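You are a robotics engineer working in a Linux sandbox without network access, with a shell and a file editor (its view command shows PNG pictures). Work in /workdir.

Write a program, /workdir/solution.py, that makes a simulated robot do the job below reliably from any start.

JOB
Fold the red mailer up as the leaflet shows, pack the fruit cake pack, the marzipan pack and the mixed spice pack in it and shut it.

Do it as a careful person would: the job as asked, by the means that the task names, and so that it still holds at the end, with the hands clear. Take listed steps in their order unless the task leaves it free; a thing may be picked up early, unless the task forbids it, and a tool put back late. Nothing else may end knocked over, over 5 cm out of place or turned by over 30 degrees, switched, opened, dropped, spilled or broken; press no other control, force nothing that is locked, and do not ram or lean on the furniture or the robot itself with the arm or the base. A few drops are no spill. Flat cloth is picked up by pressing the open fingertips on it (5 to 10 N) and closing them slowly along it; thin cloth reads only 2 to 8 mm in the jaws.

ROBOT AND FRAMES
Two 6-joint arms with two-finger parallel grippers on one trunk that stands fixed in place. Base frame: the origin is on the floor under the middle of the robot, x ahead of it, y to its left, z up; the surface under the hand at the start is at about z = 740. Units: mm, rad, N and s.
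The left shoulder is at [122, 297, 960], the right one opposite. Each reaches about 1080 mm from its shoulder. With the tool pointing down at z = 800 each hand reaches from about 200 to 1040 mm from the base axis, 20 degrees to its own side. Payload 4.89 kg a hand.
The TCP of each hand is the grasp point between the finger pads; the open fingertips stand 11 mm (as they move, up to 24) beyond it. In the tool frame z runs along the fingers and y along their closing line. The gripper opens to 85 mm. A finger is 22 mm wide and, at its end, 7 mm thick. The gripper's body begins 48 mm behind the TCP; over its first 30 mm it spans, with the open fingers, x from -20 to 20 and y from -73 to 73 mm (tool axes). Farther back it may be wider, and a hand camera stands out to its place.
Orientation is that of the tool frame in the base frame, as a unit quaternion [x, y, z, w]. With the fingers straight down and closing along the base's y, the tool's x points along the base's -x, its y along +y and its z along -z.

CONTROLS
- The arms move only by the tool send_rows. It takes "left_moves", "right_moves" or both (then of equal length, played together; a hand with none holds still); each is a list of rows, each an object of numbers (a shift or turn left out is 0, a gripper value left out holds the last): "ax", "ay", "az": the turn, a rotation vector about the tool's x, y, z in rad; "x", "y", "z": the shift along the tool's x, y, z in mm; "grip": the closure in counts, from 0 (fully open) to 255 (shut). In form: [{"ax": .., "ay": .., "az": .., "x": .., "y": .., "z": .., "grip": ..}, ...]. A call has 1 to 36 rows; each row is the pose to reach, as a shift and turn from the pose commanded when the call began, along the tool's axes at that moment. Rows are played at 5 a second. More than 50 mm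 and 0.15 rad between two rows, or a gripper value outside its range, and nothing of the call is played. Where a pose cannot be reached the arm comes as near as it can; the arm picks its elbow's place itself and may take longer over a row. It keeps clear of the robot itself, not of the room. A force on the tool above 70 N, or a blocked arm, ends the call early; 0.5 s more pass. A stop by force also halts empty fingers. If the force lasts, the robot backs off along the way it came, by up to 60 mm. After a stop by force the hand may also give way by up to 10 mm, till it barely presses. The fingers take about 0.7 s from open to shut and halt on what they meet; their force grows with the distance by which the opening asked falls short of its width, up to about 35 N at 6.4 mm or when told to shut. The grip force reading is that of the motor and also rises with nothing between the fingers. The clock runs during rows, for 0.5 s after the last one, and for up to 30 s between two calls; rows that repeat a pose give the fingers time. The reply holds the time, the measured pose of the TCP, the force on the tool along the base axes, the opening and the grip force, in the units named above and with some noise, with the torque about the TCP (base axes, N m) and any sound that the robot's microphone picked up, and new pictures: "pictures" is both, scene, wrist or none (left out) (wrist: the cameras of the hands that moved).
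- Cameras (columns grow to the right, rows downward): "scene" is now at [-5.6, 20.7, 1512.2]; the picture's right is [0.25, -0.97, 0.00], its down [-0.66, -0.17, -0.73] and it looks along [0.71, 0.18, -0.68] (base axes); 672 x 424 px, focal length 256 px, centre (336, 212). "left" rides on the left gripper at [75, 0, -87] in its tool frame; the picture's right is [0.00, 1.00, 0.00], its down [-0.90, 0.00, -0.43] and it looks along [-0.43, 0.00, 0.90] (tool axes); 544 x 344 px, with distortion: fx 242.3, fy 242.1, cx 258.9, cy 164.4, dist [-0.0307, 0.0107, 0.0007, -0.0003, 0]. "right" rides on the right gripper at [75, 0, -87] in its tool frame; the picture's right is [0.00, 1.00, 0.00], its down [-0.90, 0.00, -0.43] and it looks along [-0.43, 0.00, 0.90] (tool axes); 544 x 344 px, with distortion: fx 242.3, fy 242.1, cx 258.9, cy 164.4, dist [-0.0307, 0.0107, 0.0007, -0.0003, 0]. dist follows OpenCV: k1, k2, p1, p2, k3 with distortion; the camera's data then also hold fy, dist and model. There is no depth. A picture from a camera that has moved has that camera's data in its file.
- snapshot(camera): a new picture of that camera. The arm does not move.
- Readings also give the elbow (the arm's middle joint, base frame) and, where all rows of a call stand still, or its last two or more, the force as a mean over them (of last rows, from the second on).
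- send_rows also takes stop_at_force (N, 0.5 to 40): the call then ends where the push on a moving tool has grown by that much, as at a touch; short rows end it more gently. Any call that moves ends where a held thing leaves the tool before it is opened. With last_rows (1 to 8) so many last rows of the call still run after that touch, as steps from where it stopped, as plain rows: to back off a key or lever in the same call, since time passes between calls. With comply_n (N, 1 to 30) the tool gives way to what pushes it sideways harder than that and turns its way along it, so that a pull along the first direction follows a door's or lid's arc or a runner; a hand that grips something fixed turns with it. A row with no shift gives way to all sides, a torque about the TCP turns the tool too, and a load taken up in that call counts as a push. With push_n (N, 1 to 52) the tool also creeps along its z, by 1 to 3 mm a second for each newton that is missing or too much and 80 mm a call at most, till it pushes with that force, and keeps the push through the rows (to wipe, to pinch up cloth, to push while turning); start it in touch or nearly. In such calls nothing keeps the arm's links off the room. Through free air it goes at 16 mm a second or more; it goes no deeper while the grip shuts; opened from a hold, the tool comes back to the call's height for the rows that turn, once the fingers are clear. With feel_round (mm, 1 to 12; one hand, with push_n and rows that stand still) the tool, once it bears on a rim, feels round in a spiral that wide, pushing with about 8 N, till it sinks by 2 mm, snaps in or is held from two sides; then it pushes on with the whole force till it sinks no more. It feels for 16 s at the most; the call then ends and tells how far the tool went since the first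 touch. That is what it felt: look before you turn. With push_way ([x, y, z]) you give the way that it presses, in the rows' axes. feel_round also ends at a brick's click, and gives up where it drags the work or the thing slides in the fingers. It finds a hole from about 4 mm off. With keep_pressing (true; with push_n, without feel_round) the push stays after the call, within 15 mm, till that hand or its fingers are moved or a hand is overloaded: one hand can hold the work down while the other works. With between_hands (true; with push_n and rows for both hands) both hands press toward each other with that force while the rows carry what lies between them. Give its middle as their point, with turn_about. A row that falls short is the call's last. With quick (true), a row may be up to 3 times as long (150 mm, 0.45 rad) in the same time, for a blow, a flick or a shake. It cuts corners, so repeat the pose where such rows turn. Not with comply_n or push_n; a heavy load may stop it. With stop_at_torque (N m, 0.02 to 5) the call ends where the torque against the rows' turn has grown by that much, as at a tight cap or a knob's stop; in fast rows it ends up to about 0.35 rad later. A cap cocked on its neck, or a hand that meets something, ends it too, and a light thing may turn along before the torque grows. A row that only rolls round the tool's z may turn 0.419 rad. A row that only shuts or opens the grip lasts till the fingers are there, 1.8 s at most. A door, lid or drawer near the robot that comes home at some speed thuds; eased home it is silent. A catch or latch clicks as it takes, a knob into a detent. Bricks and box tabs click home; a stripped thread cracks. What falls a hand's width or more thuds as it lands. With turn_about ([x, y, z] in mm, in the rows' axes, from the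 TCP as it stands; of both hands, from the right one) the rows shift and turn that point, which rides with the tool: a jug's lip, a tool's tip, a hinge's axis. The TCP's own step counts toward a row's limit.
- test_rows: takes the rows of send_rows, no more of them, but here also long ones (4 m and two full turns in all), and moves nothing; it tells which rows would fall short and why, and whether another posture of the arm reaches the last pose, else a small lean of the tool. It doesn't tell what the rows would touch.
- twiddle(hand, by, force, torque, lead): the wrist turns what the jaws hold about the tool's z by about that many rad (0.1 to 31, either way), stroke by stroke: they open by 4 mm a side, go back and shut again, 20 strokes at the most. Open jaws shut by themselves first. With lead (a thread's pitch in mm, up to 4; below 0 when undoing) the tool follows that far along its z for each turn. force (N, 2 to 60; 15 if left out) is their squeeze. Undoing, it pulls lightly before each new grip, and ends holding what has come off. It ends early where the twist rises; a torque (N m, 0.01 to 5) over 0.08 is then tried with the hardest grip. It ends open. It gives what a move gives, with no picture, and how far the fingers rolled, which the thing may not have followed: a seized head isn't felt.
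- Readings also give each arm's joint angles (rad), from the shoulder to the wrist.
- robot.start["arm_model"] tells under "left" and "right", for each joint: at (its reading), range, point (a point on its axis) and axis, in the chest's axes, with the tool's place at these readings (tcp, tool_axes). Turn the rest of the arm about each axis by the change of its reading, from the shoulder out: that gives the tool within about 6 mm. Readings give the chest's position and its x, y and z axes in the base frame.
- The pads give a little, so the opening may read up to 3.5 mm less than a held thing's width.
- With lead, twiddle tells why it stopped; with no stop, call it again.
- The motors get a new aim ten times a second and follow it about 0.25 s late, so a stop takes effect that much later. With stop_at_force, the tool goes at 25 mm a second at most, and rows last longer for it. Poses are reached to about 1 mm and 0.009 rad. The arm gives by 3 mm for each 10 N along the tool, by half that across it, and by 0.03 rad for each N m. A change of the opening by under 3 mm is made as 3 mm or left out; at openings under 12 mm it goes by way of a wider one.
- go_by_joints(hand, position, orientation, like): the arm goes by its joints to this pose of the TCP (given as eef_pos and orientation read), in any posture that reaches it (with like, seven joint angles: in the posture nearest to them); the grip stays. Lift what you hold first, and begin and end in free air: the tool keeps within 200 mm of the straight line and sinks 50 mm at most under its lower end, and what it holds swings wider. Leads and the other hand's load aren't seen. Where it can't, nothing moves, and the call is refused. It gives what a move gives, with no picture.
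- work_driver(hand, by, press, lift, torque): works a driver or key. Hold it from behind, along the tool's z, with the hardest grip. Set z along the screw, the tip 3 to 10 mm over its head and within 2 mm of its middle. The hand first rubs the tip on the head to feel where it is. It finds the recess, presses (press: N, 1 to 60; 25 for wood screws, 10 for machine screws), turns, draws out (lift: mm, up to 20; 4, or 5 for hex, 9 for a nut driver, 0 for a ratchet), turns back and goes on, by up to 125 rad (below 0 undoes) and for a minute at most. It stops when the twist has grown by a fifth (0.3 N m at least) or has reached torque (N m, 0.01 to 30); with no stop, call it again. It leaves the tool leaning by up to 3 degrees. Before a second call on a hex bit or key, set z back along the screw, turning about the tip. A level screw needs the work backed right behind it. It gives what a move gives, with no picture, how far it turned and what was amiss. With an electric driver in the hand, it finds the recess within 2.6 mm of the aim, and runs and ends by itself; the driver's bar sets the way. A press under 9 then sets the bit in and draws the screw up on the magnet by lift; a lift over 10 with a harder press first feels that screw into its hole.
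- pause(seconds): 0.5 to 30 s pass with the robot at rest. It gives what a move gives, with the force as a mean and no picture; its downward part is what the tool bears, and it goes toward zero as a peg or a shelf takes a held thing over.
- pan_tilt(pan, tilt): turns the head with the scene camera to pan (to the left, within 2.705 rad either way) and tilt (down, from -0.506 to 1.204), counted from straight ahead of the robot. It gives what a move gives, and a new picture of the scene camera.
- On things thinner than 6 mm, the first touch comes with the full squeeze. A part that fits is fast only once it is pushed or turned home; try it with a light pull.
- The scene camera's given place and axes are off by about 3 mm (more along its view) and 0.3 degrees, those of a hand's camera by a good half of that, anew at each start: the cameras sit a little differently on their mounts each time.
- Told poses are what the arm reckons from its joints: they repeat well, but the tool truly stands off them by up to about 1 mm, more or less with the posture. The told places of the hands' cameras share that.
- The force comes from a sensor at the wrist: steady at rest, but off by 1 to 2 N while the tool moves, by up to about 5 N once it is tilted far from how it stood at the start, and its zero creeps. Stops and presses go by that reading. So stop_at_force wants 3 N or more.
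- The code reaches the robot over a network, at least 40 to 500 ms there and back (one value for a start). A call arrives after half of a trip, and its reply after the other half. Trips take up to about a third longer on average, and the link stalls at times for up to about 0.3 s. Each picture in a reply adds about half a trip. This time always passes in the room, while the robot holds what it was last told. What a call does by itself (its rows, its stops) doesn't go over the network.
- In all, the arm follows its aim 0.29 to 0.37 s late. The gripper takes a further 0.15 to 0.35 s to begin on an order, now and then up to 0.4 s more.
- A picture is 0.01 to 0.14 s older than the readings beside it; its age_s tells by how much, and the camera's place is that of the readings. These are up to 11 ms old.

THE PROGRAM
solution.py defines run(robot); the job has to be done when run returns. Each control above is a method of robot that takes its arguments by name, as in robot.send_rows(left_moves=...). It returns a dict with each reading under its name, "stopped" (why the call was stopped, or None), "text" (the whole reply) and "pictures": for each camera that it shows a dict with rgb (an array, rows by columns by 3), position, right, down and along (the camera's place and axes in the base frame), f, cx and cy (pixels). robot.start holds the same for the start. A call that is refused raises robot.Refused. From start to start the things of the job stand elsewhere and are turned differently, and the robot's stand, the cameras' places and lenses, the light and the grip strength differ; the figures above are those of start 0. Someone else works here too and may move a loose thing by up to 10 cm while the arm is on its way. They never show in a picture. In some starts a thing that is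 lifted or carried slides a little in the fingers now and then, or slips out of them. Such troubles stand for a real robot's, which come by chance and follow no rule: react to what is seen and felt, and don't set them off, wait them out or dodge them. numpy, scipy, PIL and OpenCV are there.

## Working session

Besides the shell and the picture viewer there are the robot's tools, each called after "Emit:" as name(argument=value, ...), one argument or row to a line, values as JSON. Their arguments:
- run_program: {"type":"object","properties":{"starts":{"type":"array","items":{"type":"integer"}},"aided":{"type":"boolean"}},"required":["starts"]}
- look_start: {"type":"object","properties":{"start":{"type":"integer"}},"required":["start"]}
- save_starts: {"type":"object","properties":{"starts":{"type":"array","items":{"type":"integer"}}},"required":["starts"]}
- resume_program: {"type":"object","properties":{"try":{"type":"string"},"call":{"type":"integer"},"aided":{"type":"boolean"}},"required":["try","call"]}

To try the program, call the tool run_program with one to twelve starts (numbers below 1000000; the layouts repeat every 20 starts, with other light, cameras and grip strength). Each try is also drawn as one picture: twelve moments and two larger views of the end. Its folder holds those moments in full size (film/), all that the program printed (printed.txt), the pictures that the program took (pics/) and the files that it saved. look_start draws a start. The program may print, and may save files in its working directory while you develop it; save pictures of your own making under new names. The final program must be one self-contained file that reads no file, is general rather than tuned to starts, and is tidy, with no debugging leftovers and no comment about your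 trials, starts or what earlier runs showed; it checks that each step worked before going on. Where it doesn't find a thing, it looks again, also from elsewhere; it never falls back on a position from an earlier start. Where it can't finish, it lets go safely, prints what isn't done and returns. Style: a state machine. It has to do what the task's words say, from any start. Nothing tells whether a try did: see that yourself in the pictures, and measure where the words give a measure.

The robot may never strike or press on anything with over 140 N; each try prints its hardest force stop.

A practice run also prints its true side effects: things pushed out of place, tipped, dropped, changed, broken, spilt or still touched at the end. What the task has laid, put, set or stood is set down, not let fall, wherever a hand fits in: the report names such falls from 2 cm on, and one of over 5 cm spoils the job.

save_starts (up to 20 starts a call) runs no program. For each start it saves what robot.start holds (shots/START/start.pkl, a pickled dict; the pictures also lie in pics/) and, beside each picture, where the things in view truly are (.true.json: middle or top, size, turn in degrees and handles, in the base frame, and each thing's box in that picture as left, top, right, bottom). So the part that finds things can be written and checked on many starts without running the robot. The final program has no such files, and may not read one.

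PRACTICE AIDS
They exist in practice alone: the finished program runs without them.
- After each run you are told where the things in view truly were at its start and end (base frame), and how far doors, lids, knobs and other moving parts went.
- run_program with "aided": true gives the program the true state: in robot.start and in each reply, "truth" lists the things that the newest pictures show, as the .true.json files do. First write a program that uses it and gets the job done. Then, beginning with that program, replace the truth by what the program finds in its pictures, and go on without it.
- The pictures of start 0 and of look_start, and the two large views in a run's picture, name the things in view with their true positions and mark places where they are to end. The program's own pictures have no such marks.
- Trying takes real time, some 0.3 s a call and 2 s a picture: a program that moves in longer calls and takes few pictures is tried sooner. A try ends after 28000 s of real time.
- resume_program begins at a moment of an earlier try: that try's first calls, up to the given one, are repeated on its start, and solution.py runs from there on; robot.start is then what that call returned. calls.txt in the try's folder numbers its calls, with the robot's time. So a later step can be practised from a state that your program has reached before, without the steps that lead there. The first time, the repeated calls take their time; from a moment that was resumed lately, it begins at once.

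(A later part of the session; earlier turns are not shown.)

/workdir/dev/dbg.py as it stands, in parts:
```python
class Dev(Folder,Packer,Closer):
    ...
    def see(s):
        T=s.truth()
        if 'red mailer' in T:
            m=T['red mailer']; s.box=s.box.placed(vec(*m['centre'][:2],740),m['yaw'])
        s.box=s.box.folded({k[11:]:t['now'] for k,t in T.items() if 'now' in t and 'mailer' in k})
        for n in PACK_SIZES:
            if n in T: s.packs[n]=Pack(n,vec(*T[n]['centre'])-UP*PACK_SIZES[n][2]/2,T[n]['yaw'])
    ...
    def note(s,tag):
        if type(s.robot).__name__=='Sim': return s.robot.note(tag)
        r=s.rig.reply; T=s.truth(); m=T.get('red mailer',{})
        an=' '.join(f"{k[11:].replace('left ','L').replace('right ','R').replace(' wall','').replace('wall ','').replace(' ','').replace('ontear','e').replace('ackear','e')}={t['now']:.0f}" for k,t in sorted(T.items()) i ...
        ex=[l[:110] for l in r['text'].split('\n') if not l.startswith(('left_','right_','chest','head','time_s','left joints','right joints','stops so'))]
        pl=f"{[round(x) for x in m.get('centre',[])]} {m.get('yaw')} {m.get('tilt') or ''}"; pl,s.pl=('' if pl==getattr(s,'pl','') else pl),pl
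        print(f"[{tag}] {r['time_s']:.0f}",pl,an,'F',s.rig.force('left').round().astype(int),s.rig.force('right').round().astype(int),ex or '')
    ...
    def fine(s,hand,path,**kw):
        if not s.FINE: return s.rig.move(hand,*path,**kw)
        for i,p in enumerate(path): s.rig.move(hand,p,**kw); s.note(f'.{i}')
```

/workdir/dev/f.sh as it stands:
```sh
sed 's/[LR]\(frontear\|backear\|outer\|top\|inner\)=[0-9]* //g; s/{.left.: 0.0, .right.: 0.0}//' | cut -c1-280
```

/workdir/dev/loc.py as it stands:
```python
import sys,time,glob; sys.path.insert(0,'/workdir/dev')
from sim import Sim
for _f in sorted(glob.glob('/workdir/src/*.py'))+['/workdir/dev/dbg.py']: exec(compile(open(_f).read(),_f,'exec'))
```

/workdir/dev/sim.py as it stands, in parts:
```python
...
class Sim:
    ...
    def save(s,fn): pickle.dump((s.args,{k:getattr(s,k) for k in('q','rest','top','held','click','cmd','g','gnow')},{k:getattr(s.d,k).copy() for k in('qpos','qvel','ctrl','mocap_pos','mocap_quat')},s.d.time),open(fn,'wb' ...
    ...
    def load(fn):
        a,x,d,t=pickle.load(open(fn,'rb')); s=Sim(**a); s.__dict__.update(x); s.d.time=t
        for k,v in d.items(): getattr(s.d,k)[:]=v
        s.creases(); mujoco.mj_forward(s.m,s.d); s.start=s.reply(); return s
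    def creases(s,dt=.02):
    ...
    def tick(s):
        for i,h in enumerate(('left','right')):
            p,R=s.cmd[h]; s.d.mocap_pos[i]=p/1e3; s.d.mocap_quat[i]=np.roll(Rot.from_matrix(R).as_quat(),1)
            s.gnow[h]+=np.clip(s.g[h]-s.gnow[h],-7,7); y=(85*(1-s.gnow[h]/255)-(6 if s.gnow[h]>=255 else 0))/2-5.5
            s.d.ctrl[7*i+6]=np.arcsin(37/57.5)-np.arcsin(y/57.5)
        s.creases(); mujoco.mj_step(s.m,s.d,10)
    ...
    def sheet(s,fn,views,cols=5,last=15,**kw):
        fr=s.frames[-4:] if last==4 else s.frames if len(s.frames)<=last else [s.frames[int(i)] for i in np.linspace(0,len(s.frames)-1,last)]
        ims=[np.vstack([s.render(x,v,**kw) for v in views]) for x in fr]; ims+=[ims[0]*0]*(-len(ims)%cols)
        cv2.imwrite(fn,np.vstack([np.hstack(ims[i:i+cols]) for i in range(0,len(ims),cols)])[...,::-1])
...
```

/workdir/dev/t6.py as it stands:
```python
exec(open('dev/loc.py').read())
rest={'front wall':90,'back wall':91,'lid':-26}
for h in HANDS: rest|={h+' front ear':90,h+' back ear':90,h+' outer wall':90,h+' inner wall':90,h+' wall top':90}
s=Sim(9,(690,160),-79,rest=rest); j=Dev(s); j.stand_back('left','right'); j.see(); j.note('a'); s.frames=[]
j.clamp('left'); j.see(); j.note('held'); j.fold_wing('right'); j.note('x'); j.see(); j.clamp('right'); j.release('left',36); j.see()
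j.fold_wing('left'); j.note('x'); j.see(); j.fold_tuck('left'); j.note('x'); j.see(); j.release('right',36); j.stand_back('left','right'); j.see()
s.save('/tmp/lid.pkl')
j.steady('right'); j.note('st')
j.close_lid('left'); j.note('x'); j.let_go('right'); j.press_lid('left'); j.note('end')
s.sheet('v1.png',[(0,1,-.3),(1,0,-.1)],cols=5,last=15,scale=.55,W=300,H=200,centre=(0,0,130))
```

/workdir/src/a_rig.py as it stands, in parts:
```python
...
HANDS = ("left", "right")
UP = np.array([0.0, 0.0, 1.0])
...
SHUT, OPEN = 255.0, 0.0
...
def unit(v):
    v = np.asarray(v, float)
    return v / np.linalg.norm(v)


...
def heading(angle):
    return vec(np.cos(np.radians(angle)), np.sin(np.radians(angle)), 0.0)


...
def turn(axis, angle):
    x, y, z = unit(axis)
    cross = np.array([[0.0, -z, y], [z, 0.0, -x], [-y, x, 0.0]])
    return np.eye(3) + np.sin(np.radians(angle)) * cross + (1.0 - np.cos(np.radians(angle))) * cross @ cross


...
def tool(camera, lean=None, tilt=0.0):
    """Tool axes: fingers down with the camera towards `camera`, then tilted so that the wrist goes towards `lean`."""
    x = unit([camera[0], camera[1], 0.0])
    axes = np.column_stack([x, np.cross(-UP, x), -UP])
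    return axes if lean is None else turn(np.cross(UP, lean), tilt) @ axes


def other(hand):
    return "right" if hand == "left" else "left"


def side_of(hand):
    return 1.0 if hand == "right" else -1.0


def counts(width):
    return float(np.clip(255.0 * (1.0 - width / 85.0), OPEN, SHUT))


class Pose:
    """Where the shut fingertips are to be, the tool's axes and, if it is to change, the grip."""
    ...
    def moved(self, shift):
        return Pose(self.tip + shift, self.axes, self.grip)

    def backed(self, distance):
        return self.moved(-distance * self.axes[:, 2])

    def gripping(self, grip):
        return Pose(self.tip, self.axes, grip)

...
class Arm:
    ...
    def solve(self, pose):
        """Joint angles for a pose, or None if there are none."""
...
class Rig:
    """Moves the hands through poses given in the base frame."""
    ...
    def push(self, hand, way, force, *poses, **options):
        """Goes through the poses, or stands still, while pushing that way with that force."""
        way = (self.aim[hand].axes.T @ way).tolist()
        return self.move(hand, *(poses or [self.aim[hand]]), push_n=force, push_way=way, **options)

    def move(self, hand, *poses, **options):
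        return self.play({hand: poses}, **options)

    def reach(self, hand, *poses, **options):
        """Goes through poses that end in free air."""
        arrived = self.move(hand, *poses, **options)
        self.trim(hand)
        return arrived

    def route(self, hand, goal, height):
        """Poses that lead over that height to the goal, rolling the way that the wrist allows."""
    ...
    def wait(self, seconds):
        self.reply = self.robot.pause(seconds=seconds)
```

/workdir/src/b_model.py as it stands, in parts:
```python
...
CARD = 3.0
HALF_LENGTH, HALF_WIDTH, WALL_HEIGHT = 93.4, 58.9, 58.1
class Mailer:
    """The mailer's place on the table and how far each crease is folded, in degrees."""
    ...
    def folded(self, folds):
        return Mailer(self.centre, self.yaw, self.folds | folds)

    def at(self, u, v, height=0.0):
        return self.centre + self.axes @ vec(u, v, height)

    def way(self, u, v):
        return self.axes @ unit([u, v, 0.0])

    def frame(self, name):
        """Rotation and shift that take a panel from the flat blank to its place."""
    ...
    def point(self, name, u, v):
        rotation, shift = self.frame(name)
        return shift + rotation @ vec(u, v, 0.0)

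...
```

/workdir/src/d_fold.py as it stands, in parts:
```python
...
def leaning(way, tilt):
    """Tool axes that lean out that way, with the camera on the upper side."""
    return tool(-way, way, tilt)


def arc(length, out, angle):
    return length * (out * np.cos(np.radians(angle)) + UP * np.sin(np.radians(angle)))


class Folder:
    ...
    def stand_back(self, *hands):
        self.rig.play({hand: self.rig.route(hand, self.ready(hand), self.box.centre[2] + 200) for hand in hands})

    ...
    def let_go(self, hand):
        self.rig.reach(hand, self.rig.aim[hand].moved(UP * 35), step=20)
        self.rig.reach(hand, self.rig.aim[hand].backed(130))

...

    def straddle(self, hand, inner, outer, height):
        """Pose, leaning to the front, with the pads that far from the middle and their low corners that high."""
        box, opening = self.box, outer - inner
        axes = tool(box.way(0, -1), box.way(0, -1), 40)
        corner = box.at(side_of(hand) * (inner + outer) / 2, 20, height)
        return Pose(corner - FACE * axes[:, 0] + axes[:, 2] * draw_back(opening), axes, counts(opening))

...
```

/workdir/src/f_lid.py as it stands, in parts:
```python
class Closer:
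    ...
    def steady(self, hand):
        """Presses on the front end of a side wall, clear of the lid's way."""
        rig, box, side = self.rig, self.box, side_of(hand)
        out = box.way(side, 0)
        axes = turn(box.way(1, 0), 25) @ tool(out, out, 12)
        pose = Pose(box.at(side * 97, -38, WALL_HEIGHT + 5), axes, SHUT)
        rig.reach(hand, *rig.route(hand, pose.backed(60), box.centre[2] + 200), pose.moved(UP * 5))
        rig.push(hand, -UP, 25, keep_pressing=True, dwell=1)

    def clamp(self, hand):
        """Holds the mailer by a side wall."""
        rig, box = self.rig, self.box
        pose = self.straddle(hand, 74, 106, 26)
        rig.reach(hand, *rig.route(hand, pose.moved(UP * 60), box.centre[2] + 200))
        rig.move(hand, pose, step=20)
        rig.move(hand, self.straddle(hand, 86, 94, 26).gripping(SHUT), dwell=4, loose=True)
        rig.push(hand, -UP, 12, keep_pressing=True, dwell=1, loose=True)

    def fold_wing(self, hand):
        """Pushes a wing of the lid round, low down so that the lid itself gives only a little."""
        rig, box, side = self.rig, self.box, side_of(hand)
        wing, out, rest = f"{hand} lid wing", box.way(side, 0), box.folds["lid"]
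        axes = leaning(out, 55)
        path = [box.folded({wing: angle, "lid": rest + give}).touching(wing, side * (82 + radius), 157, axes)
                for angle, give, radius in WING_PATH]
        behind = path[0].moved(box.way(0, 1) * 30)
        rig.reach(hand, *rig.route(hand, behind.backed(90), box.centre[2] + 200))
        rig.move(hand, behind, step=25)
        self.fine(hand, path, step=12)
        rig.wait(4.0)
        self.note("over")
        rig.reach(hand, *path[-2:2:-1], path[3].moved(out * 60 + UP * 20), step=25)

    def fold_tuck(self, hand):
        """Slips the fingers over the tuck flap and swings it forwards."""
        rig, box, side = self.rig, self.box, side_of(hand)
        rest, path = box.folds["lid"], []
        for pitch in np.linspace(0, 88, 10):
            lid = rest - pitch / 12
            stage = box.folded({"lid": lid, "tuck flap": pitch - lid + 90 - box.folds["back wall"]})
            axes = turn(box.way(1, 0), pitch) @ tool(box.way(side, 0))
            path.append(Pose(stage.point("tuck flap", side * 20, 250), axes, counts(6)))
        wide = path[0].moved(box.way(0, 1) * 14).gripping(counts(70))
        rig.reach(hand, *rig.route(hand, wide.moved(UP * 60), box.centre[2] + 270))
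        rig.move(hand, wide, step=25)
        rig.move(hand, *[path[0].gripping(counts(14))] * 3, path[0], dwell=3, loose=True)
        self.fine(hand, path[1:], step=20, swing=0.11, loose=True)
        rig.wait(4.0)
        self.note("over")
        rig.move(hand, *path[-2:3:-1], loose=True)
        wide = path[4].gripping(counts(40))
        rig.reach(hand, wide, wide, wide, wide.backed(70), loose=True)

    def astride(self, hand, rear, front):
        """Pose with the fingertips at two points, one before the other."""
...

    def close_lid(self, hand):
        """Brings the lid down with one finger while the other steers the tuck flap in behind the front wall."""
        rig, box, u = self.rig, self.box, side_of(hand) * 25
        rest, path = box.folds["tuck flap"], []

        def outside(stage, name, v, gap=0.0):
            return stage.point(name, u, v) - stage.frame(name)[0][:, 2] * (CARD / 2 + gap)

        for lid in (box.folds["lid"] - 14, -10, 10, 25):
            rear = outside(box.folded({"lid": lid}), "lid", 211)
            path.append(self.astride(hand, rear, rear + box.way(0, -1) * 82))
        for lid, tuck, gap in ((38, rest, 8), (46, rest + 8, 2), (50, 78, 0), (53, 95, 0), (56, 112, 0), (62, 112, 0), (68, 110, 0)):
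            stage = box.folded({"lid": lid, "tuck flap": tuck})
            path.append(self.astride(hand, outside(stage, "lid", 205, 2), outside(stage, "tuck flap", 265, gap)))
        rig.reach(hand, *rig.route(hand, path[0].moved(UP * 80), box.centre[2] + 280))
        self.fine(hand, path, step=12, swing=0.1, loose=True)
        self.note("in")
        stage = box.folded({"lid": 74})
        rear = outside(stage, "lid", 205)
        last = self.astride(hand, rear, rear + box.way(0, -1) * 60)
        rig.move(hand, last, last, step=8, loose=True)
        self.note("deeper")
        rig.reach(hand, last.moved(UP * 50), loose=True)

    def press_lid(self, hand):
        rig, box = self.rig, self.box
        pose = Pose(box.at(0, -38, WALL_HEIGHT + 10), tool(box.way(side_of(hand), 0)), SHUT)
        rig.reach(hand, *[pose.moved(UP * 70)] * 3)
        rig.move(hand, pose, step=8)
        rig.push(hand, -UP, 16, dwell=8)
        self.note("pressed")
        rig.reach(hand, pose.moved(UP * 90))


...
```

View /workdir/v1.png

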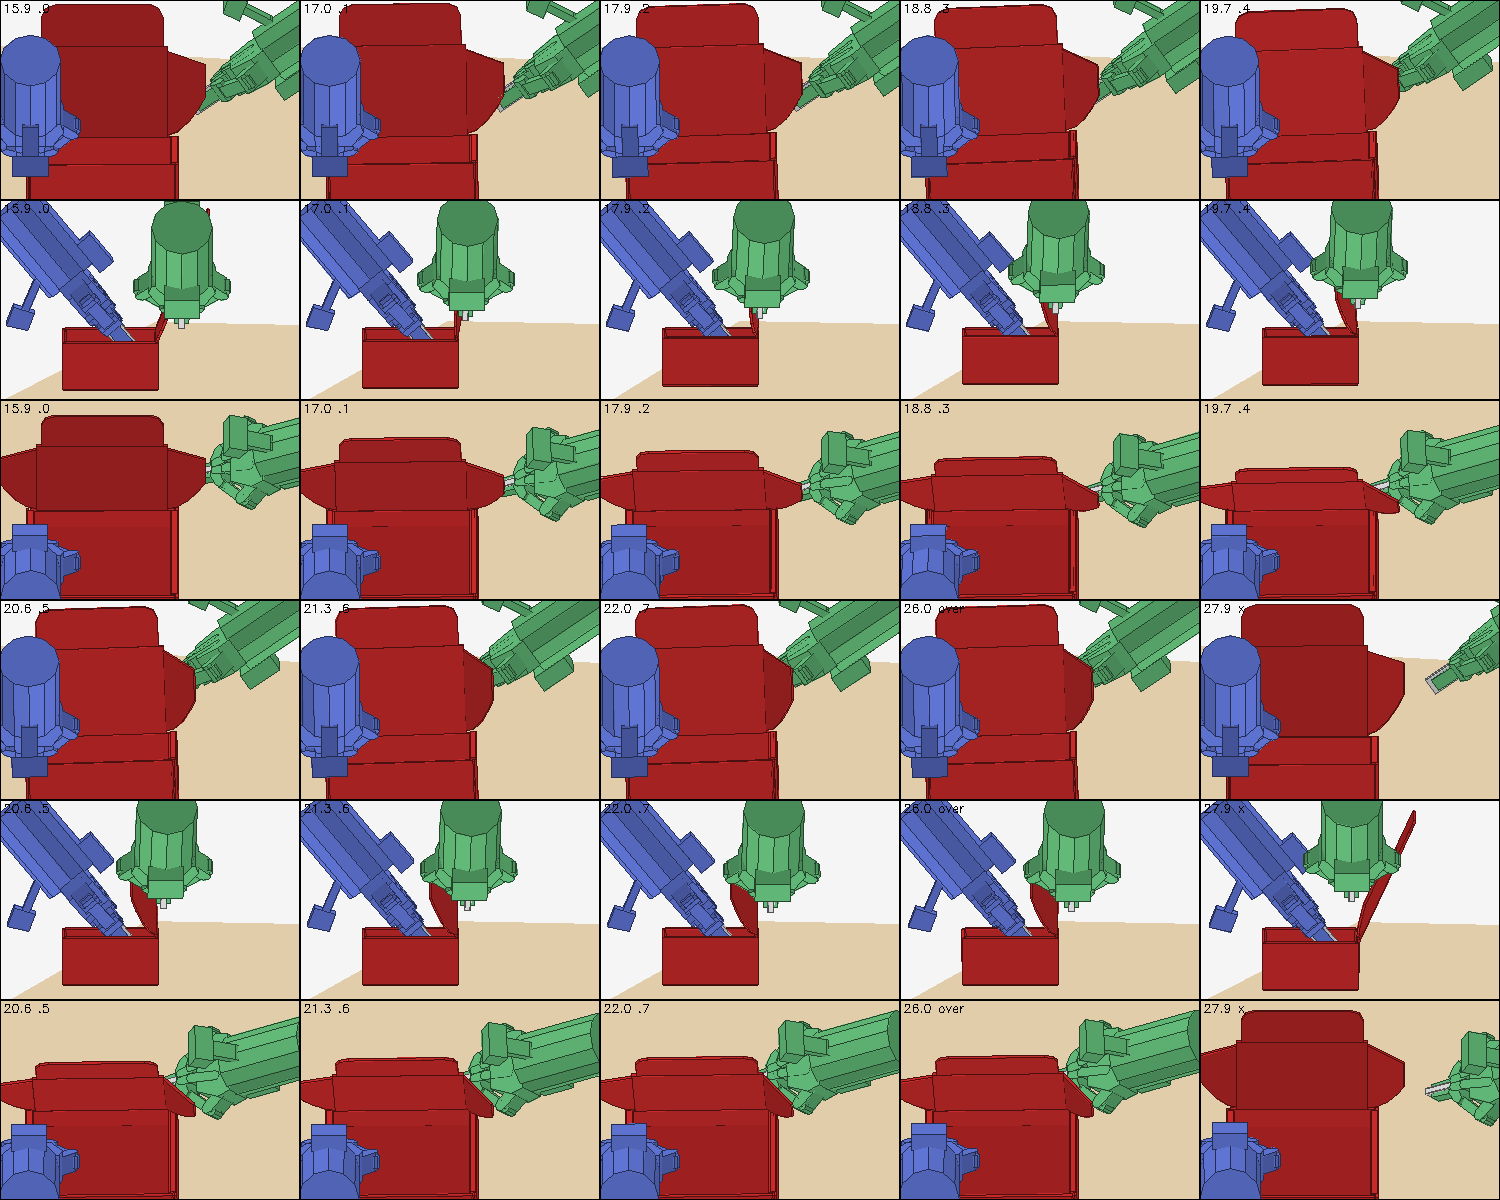

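```bash
cd /workdir; python - <<'E'
s=open('src/f_lid.py').read()
a=s.index('    def fold_wing'); b=s.index('    def fold_tuck')
s=s[:a]+'''    def fold_wing(self, hand):
        """Takes a wing of the lid, draws the lid upright by it, and swings it well past square."""
        rig, box, side = self.rig, self.box, side_of(hand)
        wing, rest, upright = f"{hand} lid wing", box.folds["lid"], 90 - box.folds["back wall"]

        def pinch(angle, lid=upright):
            stage = box.folded({wing: angle, "lid": lid})
            x, z = (stage.frame(wing)[0] @ unit(way) for way in ((side, -1, 0), (-side, -1, 0)))
            return Pose(stage.point(wing, side * 108, 187), np.column_stack([x, np.cross(z, x), z]), SHUT)

        path = [pinch(angle) for angle in np.linspace(max(0.0, box.folds[wing]), 144, 11)]
        wide = Pose(box.point(wing, side * 108, 191), path[0].axes, counts(60))
        rig.reach(hand, *rig.route(hand, wide.backed(60), box.centre[2] + 260))
        rig.move(hand, wide, step=25)
        rig.move(hand, path[0].gripping(counts(26)), step=10, loose=True)
        rig.move(hand, path[0], dwell=3, loose=True)
        self.note("pinched")
        self.fine(hand, path[1:], step=20, swing=0.11, loose=True)
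        rig.wait(4.0)
        self.note("over")
        last = pinch(80, (rest + upright) / 2)
        rig.move(hand, *path[-2:-5:-1], last, loose=True)
        last = last.gripping(counts(34))
        rig.reach(hand, last, last, last, last.backed(70), loose=True)

'''+s[b:]
s=s[:s.index('\n\nWING_PATH')]
s=s.replace('self.straddle(hand, 74, 106, 26)','self.straddle(hand, 74, 106, 26, -28)').replace('self.straddle(hand, 86, 94, 26)','self.straddle(hand, 86, 94, 26, -28)')
open('src/f_lid.py','w').write(s)
s=open('src/d_fold.py').read()
s=s.replace('def straddle(self, hand, inner, outer, height):','def straddle(self, hand, inner, outer, height, v=20.0):').replace('(inner + outer) / 2, 20, height)','(inner + outer) / 2, v, height)')
open('src/d_fold.py','w').write(s)
E
sed -i 's/^j.steady/if 0: j.steady/; s/^j.close_lid/if 0: j.close_lid/' dev/t6.py;  python dev/t6.py 2>&1 | dev/f.sh
```

```text
[a] t=3.7 [690.0, 160.0, 741.6] -79.0 tilt0 front=90 back=89 lid=-27 |  | Fmax 0 elbow 1.27  
[held] t=11.7 [689.7, 159.6, 741.3] -79.0 tilt0 front=87 back=89 lid=-27 | l_link2>frontwall:0 l_pad>Louterwall:17 l_pad>Linnerwall:17 | Fmax 12 elbow 1.81  
[pinched] t=22.0 [690.6, 160.1, 741.7] -78.5 tilt0 front=85 back=92 lid=-2 | l_pad>Louterwall:37 l_pad>Linnerwall:28 l_link2>frontwall:1 r_pad>Rlidwing:31 | Fmax 11 elbow 0.79  
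[over] t=32.5 [715.1, 163.7, 764.5] -79.7 tilt23 front=81 back=86 lid=-20 Rlidwing=142 | r_pad>Rlidwing:51 l_link2>frontwall:2 l_pad>Louterwall:43 l_pad>Linnerwall:39 l_pad>Lwalltop:16 l_plug>right_cam:17 r_cam>left_plug:17 l_link2>Linnerwall:0 r_driver>lid:4 | Fmax 22 elbow 0.82
[x] t=36.5 [710.7, 163.6, 759.7] -79.1 tilt18 front=82 back=91 lid=-26 Rlidwing=81 | r_driver>lid:4 r_pad>Rlidwing:37 r_cam>left_plug:8 l_pad>Louterwall:35 l_pad>Linnerwall:32 l_link2>frontwall:5 l_plug>right_cam:8 l_pad>Lwalltop:5 r_pad>lid:1 | Fmax 12 elbow 0.97  
[pinched] t=52.6 [705.1, 162.9, 752.1] -79.2 tilt10 front=90 back=91 lid=-12 Rlidwing=81 | l_link2>frontwall:1 l_pad>Louterwall:17 l_pad>Linnerwall:19 r_pad>Routerwall:36 r_pad>Rinnerwall:35 r_pad>Rwalltop:2 r_link>frontwall:1 l_pad>Llidwing:46 l_link2>Llidwing:10 | Fmax 15 elbow
[over] t=63.1 [718.9, 165.3, 766.4] -78.5 tilt22 front=88 back=91 lid=-22 Rlidwing=81 Llidwing=139 | l_pad>Llidwing:46 r_pad>Routerwall:37 r_pad>Rinnerwall:51 r_pad>Rwalltop:1 l_link2>Llidwing:14 l_cam>right_plug:13 r_plug>left_cam:13 r_pad>Rfrontear:3 | Fmax 20 elbow 1.56  
[x] t=67.1 [713.2, 164.7, 757.5] -79.3 tilt13 front=90 back=91 lid=-26 Rlidwing=81 Llidwing=80 | l_pad>Llidwing:30 l_cam>right_plug:13 l_driver>lid:1 r_pad>Routerwall:44 r_pad>Rinnerwall:37 r_plug>left_cam:10 l_link2>Llidwing:9 r_link>frontwall:3 r_link2>frontwall:2 | Fmax 17 elb
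[over] t=81.5 [701.7, 162.2, 742.2] -79.2 tilt1 front=90 back=87 lid=-27 tuckflap=44 Rlidwing=81 Llidwing=80 | r_link>frontwall:21 r_link2>frontwall:7 r_pad>Routerwall:33 r_pad>Rinnerwall:36 l_pad>tuckflap:19 r_pad>Rwalltop:3 l_back>tuckflap:1 l_pad>lid:0 | Fmax 19 elbow 0.79 ['l
[x] t=85.5 [701.8, 162.2, 742.0] -79.1 tilt0 front=90 back=90 lid=-26 tuckflap=44 Rlidwing=81 Llidwing=80 | r_pad>Routerwall:28 r_pad>Rinnerwall:26 l_pad>tuckflap:0 l_back>tuckflap:0 | Fmax 3 elbow 1.67  
```

View /workdir/v1.png

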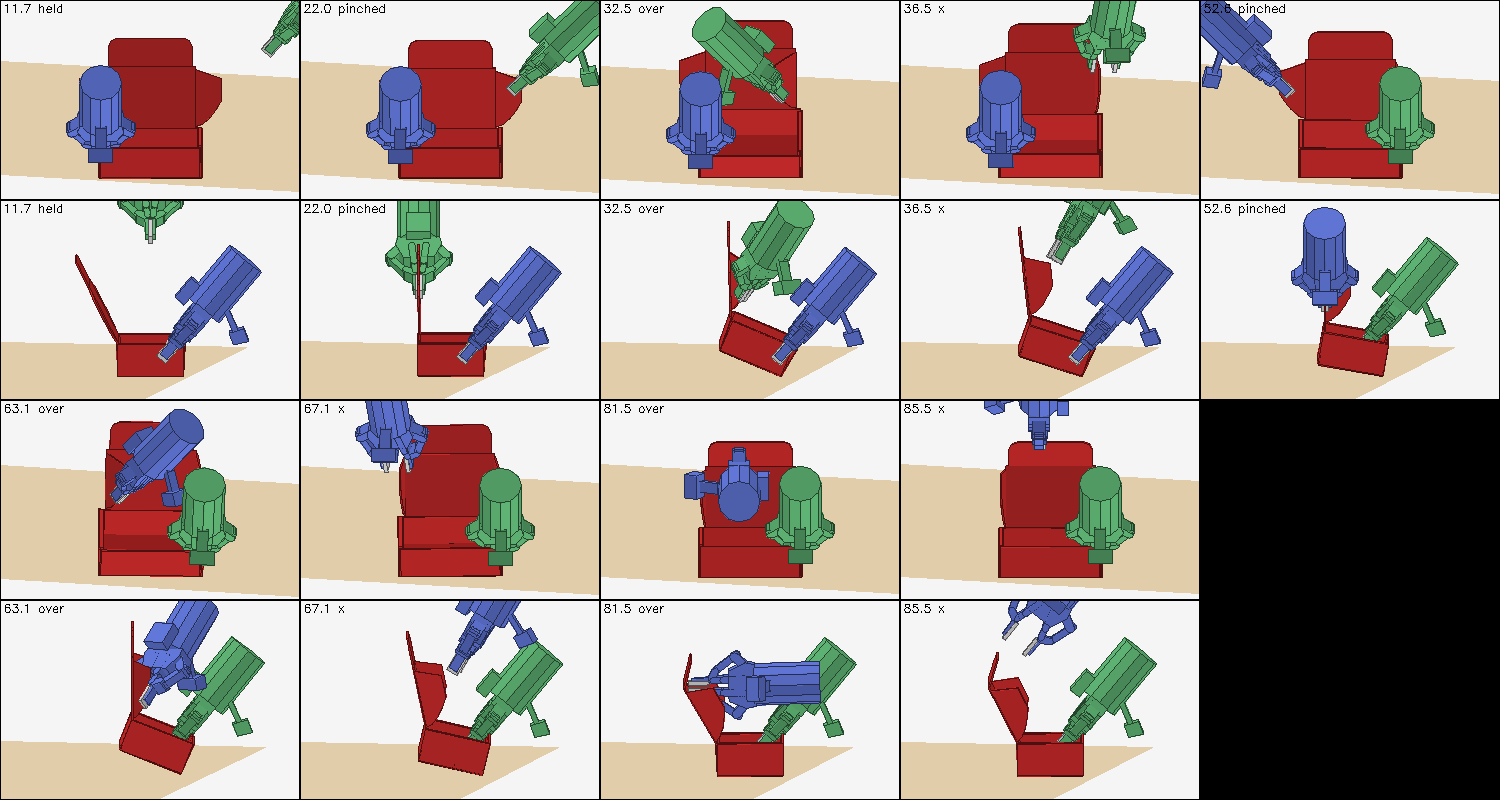

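```bash
cd /workdir; cat > dev/t7.py <<'E'
exec(open('dev/loc.py').read())
import pickle
class R: pass
r=R(); r.start=pickle.load(open(f'shots/9/start.pkl','rb')); rig=Rig(r)
for h in HANDS:
    print(h,rig.arm[h].limits.round(2).tolist())
    print([(a,round(rig.arm[h].solve(Pose((690,160,800),tool(heading(a))))[5],1)) for a in range(-180,180,30)])
b=Mailer((690,160,740),-79,{'back wall':89})
for h in HANDS:
  s=side_of(h); n=h+' lid wing'
  for k in (1,2.5):
   for cam in (1,-1):
    o=[]
    for lid,a in ((0,0),(0,45),(0,100),(25,92),(50,92)):
        st=b.folded({n:a,'lid':lid}); x,z=(st.frame(n)[0]@unit(w) for w in ((s*cam*k,-cam,0),(-s,-k,0)))
        q=rig.arm[h].solve(Pose(st.point(n,s*108,187),np.column_stack([x,np.cross(z,x),z]))); o.append(None if q is None else q[[2,4,5]].round(1).tolist())
    print(h,k,'out' if cam==1 else 'in',o)
E
python dev/t7.py
cat > dev/t9.py <<'E'
exec(open('dev/loc.py').read())
import mujoco
for wing in (55,62,68,74,80):
    rest={'front wall':90,'back wall':91,'lid':-10,'tuck flap':112}
    for h in HANDS: rest|={h+' front ear':90,h+' back ear':90,h+' outer wall':90,h+' inner wall':90,h+' wall top':90,h+' lid wing':wing}
    s=Sim(9,(690,160),-79,rest=rest); i=s.m.joint('lid').dofadr[0]; qa=s.m.joint('lid').qposadr[0]; out=[]
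    for k in range(300):
        goal=np.radians(-10+k/3); s.d.qfrc_applied[i]=np.clip(5*(goal-s.d.qpos[qa]),-1.5,1.5); s.tick()
        if k%30==29: out.append((round(np.degrees(s.d.qpos[qa])),round(np.degrees(s.d.joint('left lid wing').qpos[0])),round(s.d.qfrc_applied[i],2)))
    print(wing,out)
E
python dev/t9.py
```

```text
left [[-2.97, 2.97], [-1.66, 1.95], [0.03, 2.86], [-1.15, 4.76], [-2.97, 2.97], [-3.05, 3.05]]
[(-180, np.float64(0.2)), (-150, np.float64(0.7)), (-120, np.float64(1.2)), (-90, np.float64(1.8)), (-60, np.float64(2.3)), (-30, np.float64(2.8)), (0, np.float64(-2.9)), (30, np.float64(-2.4)), (60, np.float64(-1.9)), (90, np.float64(-1.4)), (120, np.float64(-0.9)), (150, np.float64(-0.3))]
right [[-2.97, 2.97], [-1.66, 1.95], [0.03, 2.86], [-1.15, 4.76], [-2.97, 2.97], [-3.05, 3.05]]
[(-180, np.float64(0.6)), (-150, np.float64(0.1)), (-120, np.float64(-0.5)), (-90, np.float64(-1.0)), (-60, np.float64(-1.5)), (-30, np.float64(-2.0)), (0, np.float64(-2.6)), (30, np.float64(-3.1)), (60, np.float64(2.7)), (90, np.float64(2.2)), (120, np.float64(1.6)), (150, np.float64(1.1))]
left 1 out [[1.7, 0.8, -1.7], [2.1, 1.1, -0.6], [2.0, 2.0, 0.4], [2.1, 2.0, 0.2], None]
left 1 in [[1.7, 0.8, 1.4], [2.1, 1.1, 2.5], [2.0, 2.0, -2.7], [2.1, 2.0, -2.9], None]
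left 2.5 out [[1.6, 1.2, -1.5], [1.9, 1.3, -0.6], [1.8, 1.7, 0.5], [2.1, 1.9, 0.3], [2.1, 2.0, 0.2]]
left 2.5 in [[1.6, 1.2, 1.6], [1.9, 1.3, 2.5], [1.8, 1.7, -2.7], [2.1, 1.9, -2.8], [2.1, 2.0, -3.0]]
right 1 out [[1.1, 0.8, -1.5], [1.5, 1.1, -0.5], [1.4, 2.0, 0.4], [1.6, 2.0, 0.2], [1.4, 2.1, -0.0]]
right 1 in [[1.1, 0.8, 1.6], [1.5, 1.1, 2.6], [1.4, 2.0, -2.7], [1.6, 2.0, -3.0], [1.4, 2.1, 3.1]]
right 2.5 out [[0.9, 1.2, -1.4], [1.2, 1.4, -0.6], [1.2, 1.8, 0.5], [1.6, 1.9, 0.3], [1.6, 2.0, 0.2]]
right 2.5 in [[0.9, 1.2, 1.7], [1.2, 1.4, 2.6], [1.2, 1.8, -2.6], [1.6, 1.9, -2.8], [1.6, 2.0, -3.0]]
55 [(32, 54, np.float64(1.5)), (99, -80, np.float64(-1.5)), (99, -79, np.float64(-1.5)), (99, -79, np.float64(-1.5)), (99, -78, np.float64(-1.5)), (99, -78, np.float64(-1.5)), (98, -77, np.float64(-1.5)), (98, -77, np.float64(-1.5)), (98, -77, np.float64(-1.5)), (98, -76, np.float64(-0.74))]
62 [(118, -31, np.float64(-1.5)), (118, -30, np.float64(-1.5)), (117, -29, np.float64(-1.5)), (117, -28, np.float64(-1.5)), (116, -45, np.float64(-1.5)), (116, -45, np.float64(-1.5)), (115, -43, np.float64(-1.5)), (115, -40, np.float64(-1.5)), (115, -37, np.float64(-1.5)), (115, -36, np.float64(-1.5))]
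68 [(-203, 72, np.float64(1.5)), (-203, 66, np.float64(1.5)), (-202, 66, np.float64(1.5)), (-202, 65, np.float64(1.5)), (-201, 64, np.float64(1.5)), (145, 13, np.float64(-1.5)), (141, 16, np.float64(-1.5)), (158, 60, np.float64(-1.5)), (157, 62, np.float64(-1.5)), (156, 63, np.float64(-1.5))]
74 [(-217, 75, np.float64(1.5)), (-216, 75, np.float64(1.5)), (-216, 75, np.float64(1.5)), (-216, 75, np.float64(1.5)), (-215, 75, np.float64(1.5)), (-215, 75, np.float64(1.5)), (-215, 75, np.float64(1.5)), (-215, 75, np.float64(1.5)), (-215, 75, np.float64(1.5)), (-215, 75, np.float64(1.5))]
80 [(-217, -4, np.float64(1.5)), (-217, -4, np.float64(1.5)), (-217, -4, np.float64(1.5)), (-217, -4, np.float64(1.5)), (-217, -4, np.float64(1.5)), (-217, -4, np.float64(1.5)), (-217, -4, np.float64(1.5)), (-217, -4, np.float64(1.5)), (-217, -4, np.float64(1.5)), (-217, -4, np.float64(1.5))]WARNING: Nan, Inf or huge value in QACC at DOF 2. The simulation is unstable. Time = 0.8240.

WARNING: Nan, Inf or huge value in QACC at DOF 0. The simulation is unstable. Time = 3.2520.
```

```bash
cd /workdir; cat > dev/t9.py <<'E'
exec(open('dev/loc.py').read())
import mujoco
for wing in (55,62,68,74,80):
    rest={'front wall':90,'back wall':91,'lid':-10,'tuck flap':112}
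    for h in HANDS: rest|={h+' front ear':90,h+' back ear':90,h+' outer wall':90,h+' inner wall':90,h+' wall top':90,h+' lid wing':wing}
    s=Sim(9,(690,160),-79,rest=rest); J=s.m.joint('lid'); qa=J.qposadr[0]; out=[]; s.m.dof_damping[J.dofadr[0]]=.03
    for k in range(300):
        goal=np.radians(-10+k/3); s.creases(); s.m.jnt_stiffness[J.id]=3; s.m.qpos_spring[qa]=min(goal,s.d.qpos[qa]+.4); mujoco.mj_step(s.m,s.d,10)
        if k%30==29: out.append((round(np.degrees(s.d.qpos[qa])),round(np.degrees(s.d.joint('left lid wing').qpos[0])),float(round(3*(s.m.qpos_spring[qa]-s.d.qpos[qa]),2))))
    print(wing,out[2:])
E
python dev/t9.py
```

```text
55 [(20, 55, -0.01), (28, 54, 0.09), (32, 51, 0.43), (37, 45, 0.68), (54, 14, 0.31), (65, 7, 0.26), (75, 1, 0.26), (85, -11, 0.22)]
62 [(20, 62, -0.01), (28, 62, 0.11), (31, 59, 0.46), (35, 56, 0.78), (39, 50, 1.08), (42, 49, 1.18), (75, 2, 0.23), (85, -7, 0.23)]
68 [(20, 68, -0.01), (28, 68, 0.11), (31, 65, 0.46), (35, 61, 0.75), (37, 62, 1.19), (37, 61, 1.2), (38, 61, 1.2), (38, 61, 1.2)]
74 [(20, 74, -0.01), (29, 76, 0.02), (38, 82, 0.11), (49, 87, 0.04), (59, 87, 0.03), (69, 87, 0.04), (79, 87, 0.04), (89, 87, 0.04)]
80 [(20, 80, -0.01), (30, 80, -0.01), (39, 86, 0.01), (49, 87, 0.02), (59, 87, 0.01), (69, 87, 0.01), (79, 87, 0.01), (89, 87, 0.01)]
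```

```bash
cd /workdir
python - <<'E'
s=open('src/f_lid.py').read()
a=s.index('    def clamp'); b=s.index('    def fold_tuck')
s=s[:a]+'''    def brace(self, hand):
        """Sets a finger against a side wall, so that the mailer cannot turn."""
        rig, box, side = self.rig, self.box, side_of(hand)
        out = box.way(side, 0)
        pose = Pose(box.at(side * 104, -35, 28), leaning(out, 50), SHUT)
        rig.reach(hand, *rig.route(hand, pose.moved(out * 50), box.centre[2] + 140))
        rig.reach(hand, pose, step=20)

    def fold_wing(self, hand):
        """Takes a wing of the lid, stands the lid up by it, and swings it well past square."""
        rig, box, side = self.rig, self.box, side_of(hand)
        wing, upright = f"{hand} lid wing", 90 - box.folds["back wall"]
        rest, start = box.folds["lid"], max(0.0, box.folds[wing])

        def pinch(angle, lid=upright):
            stage = box.folded({wing: angle, "lid": lid})
            x, z = (stage.frame(wing)[0] @ unit(way) for way in ((side, -1, 0), (-side, -1, 0)))
            return Pose(stage.point(wing, side * 108, 187), np.column_stack([x, np.cross(z, x), z]), SHUT)

        wide = pinch(start, rest).gripping(counts(50))
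        rig.reach(hand, *rig.route(hand, wide.backed(55), box.centre[2] + 260))
        rig.move(hand, wide, step=25)
        rig.move(hand, wide.gripping(counts(18)), wide.gripping(counts(14)), pinch(start, rest), dwell=4, loose=True)
        self.note("pinched")
        if rest < upright - 12:
            rig.move(hand, *[pinch(start, lid) for lid in np.linspace(rest, upright + 32, 7)[1:]], dwell=8, swing=0.09, loose=True)
            self.note("forward")
            rig.move(hand, pinch(start, upright + 16), swing=0.09, loose=True)
        rig.move(hand, pinch(start), swing=0.09, loose=True)
        self.brace(other(hand))
        path = [pinch(angle) for angle in np.linspace(start, 146, 11)]
        self.fine(hand, path[1:], step=20, swing=0.11, loose=True)
        rig.wait(4.0)
        self.note("over")
        rig.move(hand, *path[-2:-5:-1], pinch(82), loose=True)
        last = pinch(82).gripping(counts(34))
        rig.reach(hand, last, last, last, last.backed(70), loose=True)
        rig.reach(other(hand), rig.aim[other(hand)].backed(60))

'''+s[b:]
a=s.index('    def close_lid'); b=s.index('    def press_lid')
s=s[:a]+'''    def close_lid(self, hand):
        """Brings the lid down with one finger while the other steers the tuck flap in behind the front wall."""
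        rig, box, u = self.rig, self.box, side_of(hand) * 15
        rest, ahead = box.folds["tuck flap"], box.way(0, -1)

        def outside(lid, name, v, gap=0.0, tuck=0.0):
            stage = box.folded({"lid": lid, "tuck flap": tuck})
            return stage.point(name, u, v) - stage.frame(name)[0][:, 2] * (CARD / 2 + gap)

        def wide(lid, rise):
            rear = outside(lid, "lid", 215)
            return self.astride(hand, rear, rear + arc(80, ahead, rise))

        path = [wide(*stage) for stage in ((box.folds["lid"] - 12, 0), (8, 5), (20, 22), (30, 30))]
        for lid, tuck, gap in ((40, rest, 12), (47, rest + 4, 1), (50, 80, 0), (52, 97, 0), (55, 113, 0), (62, 113, 0), (68, 110, 0)):
            path.append(self.astride(hand, outside(lid, "lid", 210, 1), outside(lid, "tuck flap", 265, gap, tuck)))
        rig.reach(hand, *rig.route(hand, path[0].moved(UP * 60), box.centre[2] + 260))
        self.fine(hand, path, step=12, swing=0.1, loose=True)
        self.note("in")
        last = wide(76, 5)
        rig.move(hand, last, last, step=6, loose=True)
        self.note("deeper")
        rig.reach(hand, last.moved(UP * 50), loose=True)

'''+s[b:]
s=s.replace('''            lid = rest - pitch / 12
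''','''            lid = rest + (-30 - rest) * pitch / 88
''').replace('''wide = path[0].moved(box.way(0, 1) * 14).gripping(counts(70))''','''wide = path[0].gripping(counts(60))''')
s=s.replace('''        rig.move(hand, *path[-2:3:-1], loose=True)
        wide = path[4].gripping(counts(40))''','''        rig.move(hand, *path[-2:4:-1], loose=True)
        wide = path[5].gripping(counts(40))''')
s=s.replace("box.at(side * 97, -38, WALL_HEIGHT + 5)","box.at(side * 97, -25, WALL_HEIGHT + 5)").replace("rig.push(hand, -UP, 25, keep","rig.push(hand, -UP, 32, keep")
open('src/f_lid.py','w').write(s)
E
cat > dev/t6.py <<'E'
exec(open('dev/loc.py').read())
rest={'front wall':90,'back wall':91,'lid':-26}
for h in HANDS: rest|={h+' front ear':90,h+' back ear':90,h+' outer wall':90,h+' inner wall':90,h+' wall top':90}
s=Sim(9,(690,160),-79,rest=rest); j=Dev(s); j.stand_back('left','right'); j.see(); j.note('a'); s.frames=[]
j.fold_wing('left'); j.note('x'); j.stand_back('left','right'); j.see()
j.fold_wing('right'); j.note('x'); j.stand_back('left','right'); j.see()
j.steady('right'); j.see(); j.fold_tuck('left'); j.note('x'); j.see()
s.save('/tmp/lid.pkl')
j.close_lid('left'); j.note('x'); j.let_go('right'); j.press_lid('left'); j.note('end')
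s.sheet('v1.png',[(0,1,-.3),(1,0,-.1)],cols=5,last=15,scale=.55,W=300,H=200,centre=(0,0,130))
E
python dev/t6.py 2>&1 | dev/f.sh
```

```text
[a] t=3.7 [690.0, 160.0, 741.6] -79.0 tilt0 front=90 back=89 lid=-27 |  | Fmax 0 elbow 1.27  
[pinched] t=12.9 [688.8, 157.8, 741.5] -79.5 tilt0 front=90 back=89 lid=-26 | l_pad>Llidwing:14 | Fmax 9 elbow 0.99  
[forward] t=17.4 [688.6, 148.9, 745.1] -83.0 tilt3 front=90 back=92 lid=27 Llidwing=3 | l_pad>Llidwing:53 | Fmax 23 elbow 1.34  
[over] t=33.5 [833.5, 230.3, 742.3] 20.3 tilt1 front=90 back=89 Llidwing=47 | l_pad>Llidwing:62 r_pad>Routerwall:11 | Fmax 17 elbow 1.28  
[x] t=38.2 [758.5, 151.7, 741.6] -44.9 tilt0 front=90 back=91 lid=2 Llidwing=47 | l_pad>Llidwing:47 | Fmax 13 elbow 1.52  
[pinched] t=51.0 [755.5, 150.6, 741.7] -43.5 tilt0 front=90 back=91 lid=3 Llidwing=47 | r_pad>Rlidwing:28 | Fmax 9 elbow 0.03 ['right UNREACHABLE q=[0.  0.3 3.1]', 'right UNREACHABLE q=[0.  0.5 3.1]', 'right UNREACHABLE q=[0.  0.6 3.1]'] 
[over] t=65.6 [904.6, 228.2, 742.2] -146.2 tilt0 front=90 back=89 lid=2 Rlidwing=45 Llidwing=47 | r_pad>Rlidwing:47 l_pad>Louterwall:8 | Fmax 19 elbow 0.03 ['right UNREACHABLE q=[0.  0.7 3.1]', 'right UNREACHABLE q=[0.1 0.8 3.1]', 'right UNREACHABLE q=[0.4 0.8 3.1]'] 
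[x] t=70.3 [795.5, 219.3, 741.6] -82.5 tilt0 front=90 back=91 lid=2 Rlidwing=45 Llidwing=47 | r_pad>Rlidwing:28 | Fmax 14 elbow 0.95  
[over] t=101.8 [789.7, 230.4, 766.0] -76.6 tilt25 front=90 back=87 lid=17 tuckflap=100 Rlidwing=45 Llidwing=47 | r_pad>Rwalltop:20 l_pad>tuckflap:10 r_pad>Routerwall:21 l_pad>lid:3 | Fmax 35 elbow 0.77 ['left link 3 low'] 
[x] t=105.4 [817.6, 241.3, 741.6] -80.9 tilt0 front=90 back=91 lid=2 tuckflap=54 Rlidwing=45 Llidwing=47 | l_pad>lid:2 l_pad>tuckflap:13 | Fmax 13 elbow 1.55  
[CRASH] t=114.6 [656.9, 226.0, 789.8] -80.7 tilt56 front=92 back=88 lid=38 tuckflap=71 Rlidwing=39 Llidwing=39 | l_pad>lid:30 l_pad>tuckflap:25 l_palm>tuckflap:3 l_link>tuckflap:1 r_link>Rlidwing:2 l_coupler>frontwall:13 l_driver>frontwall:7 | Fmax 80 elbow 0.42  
```

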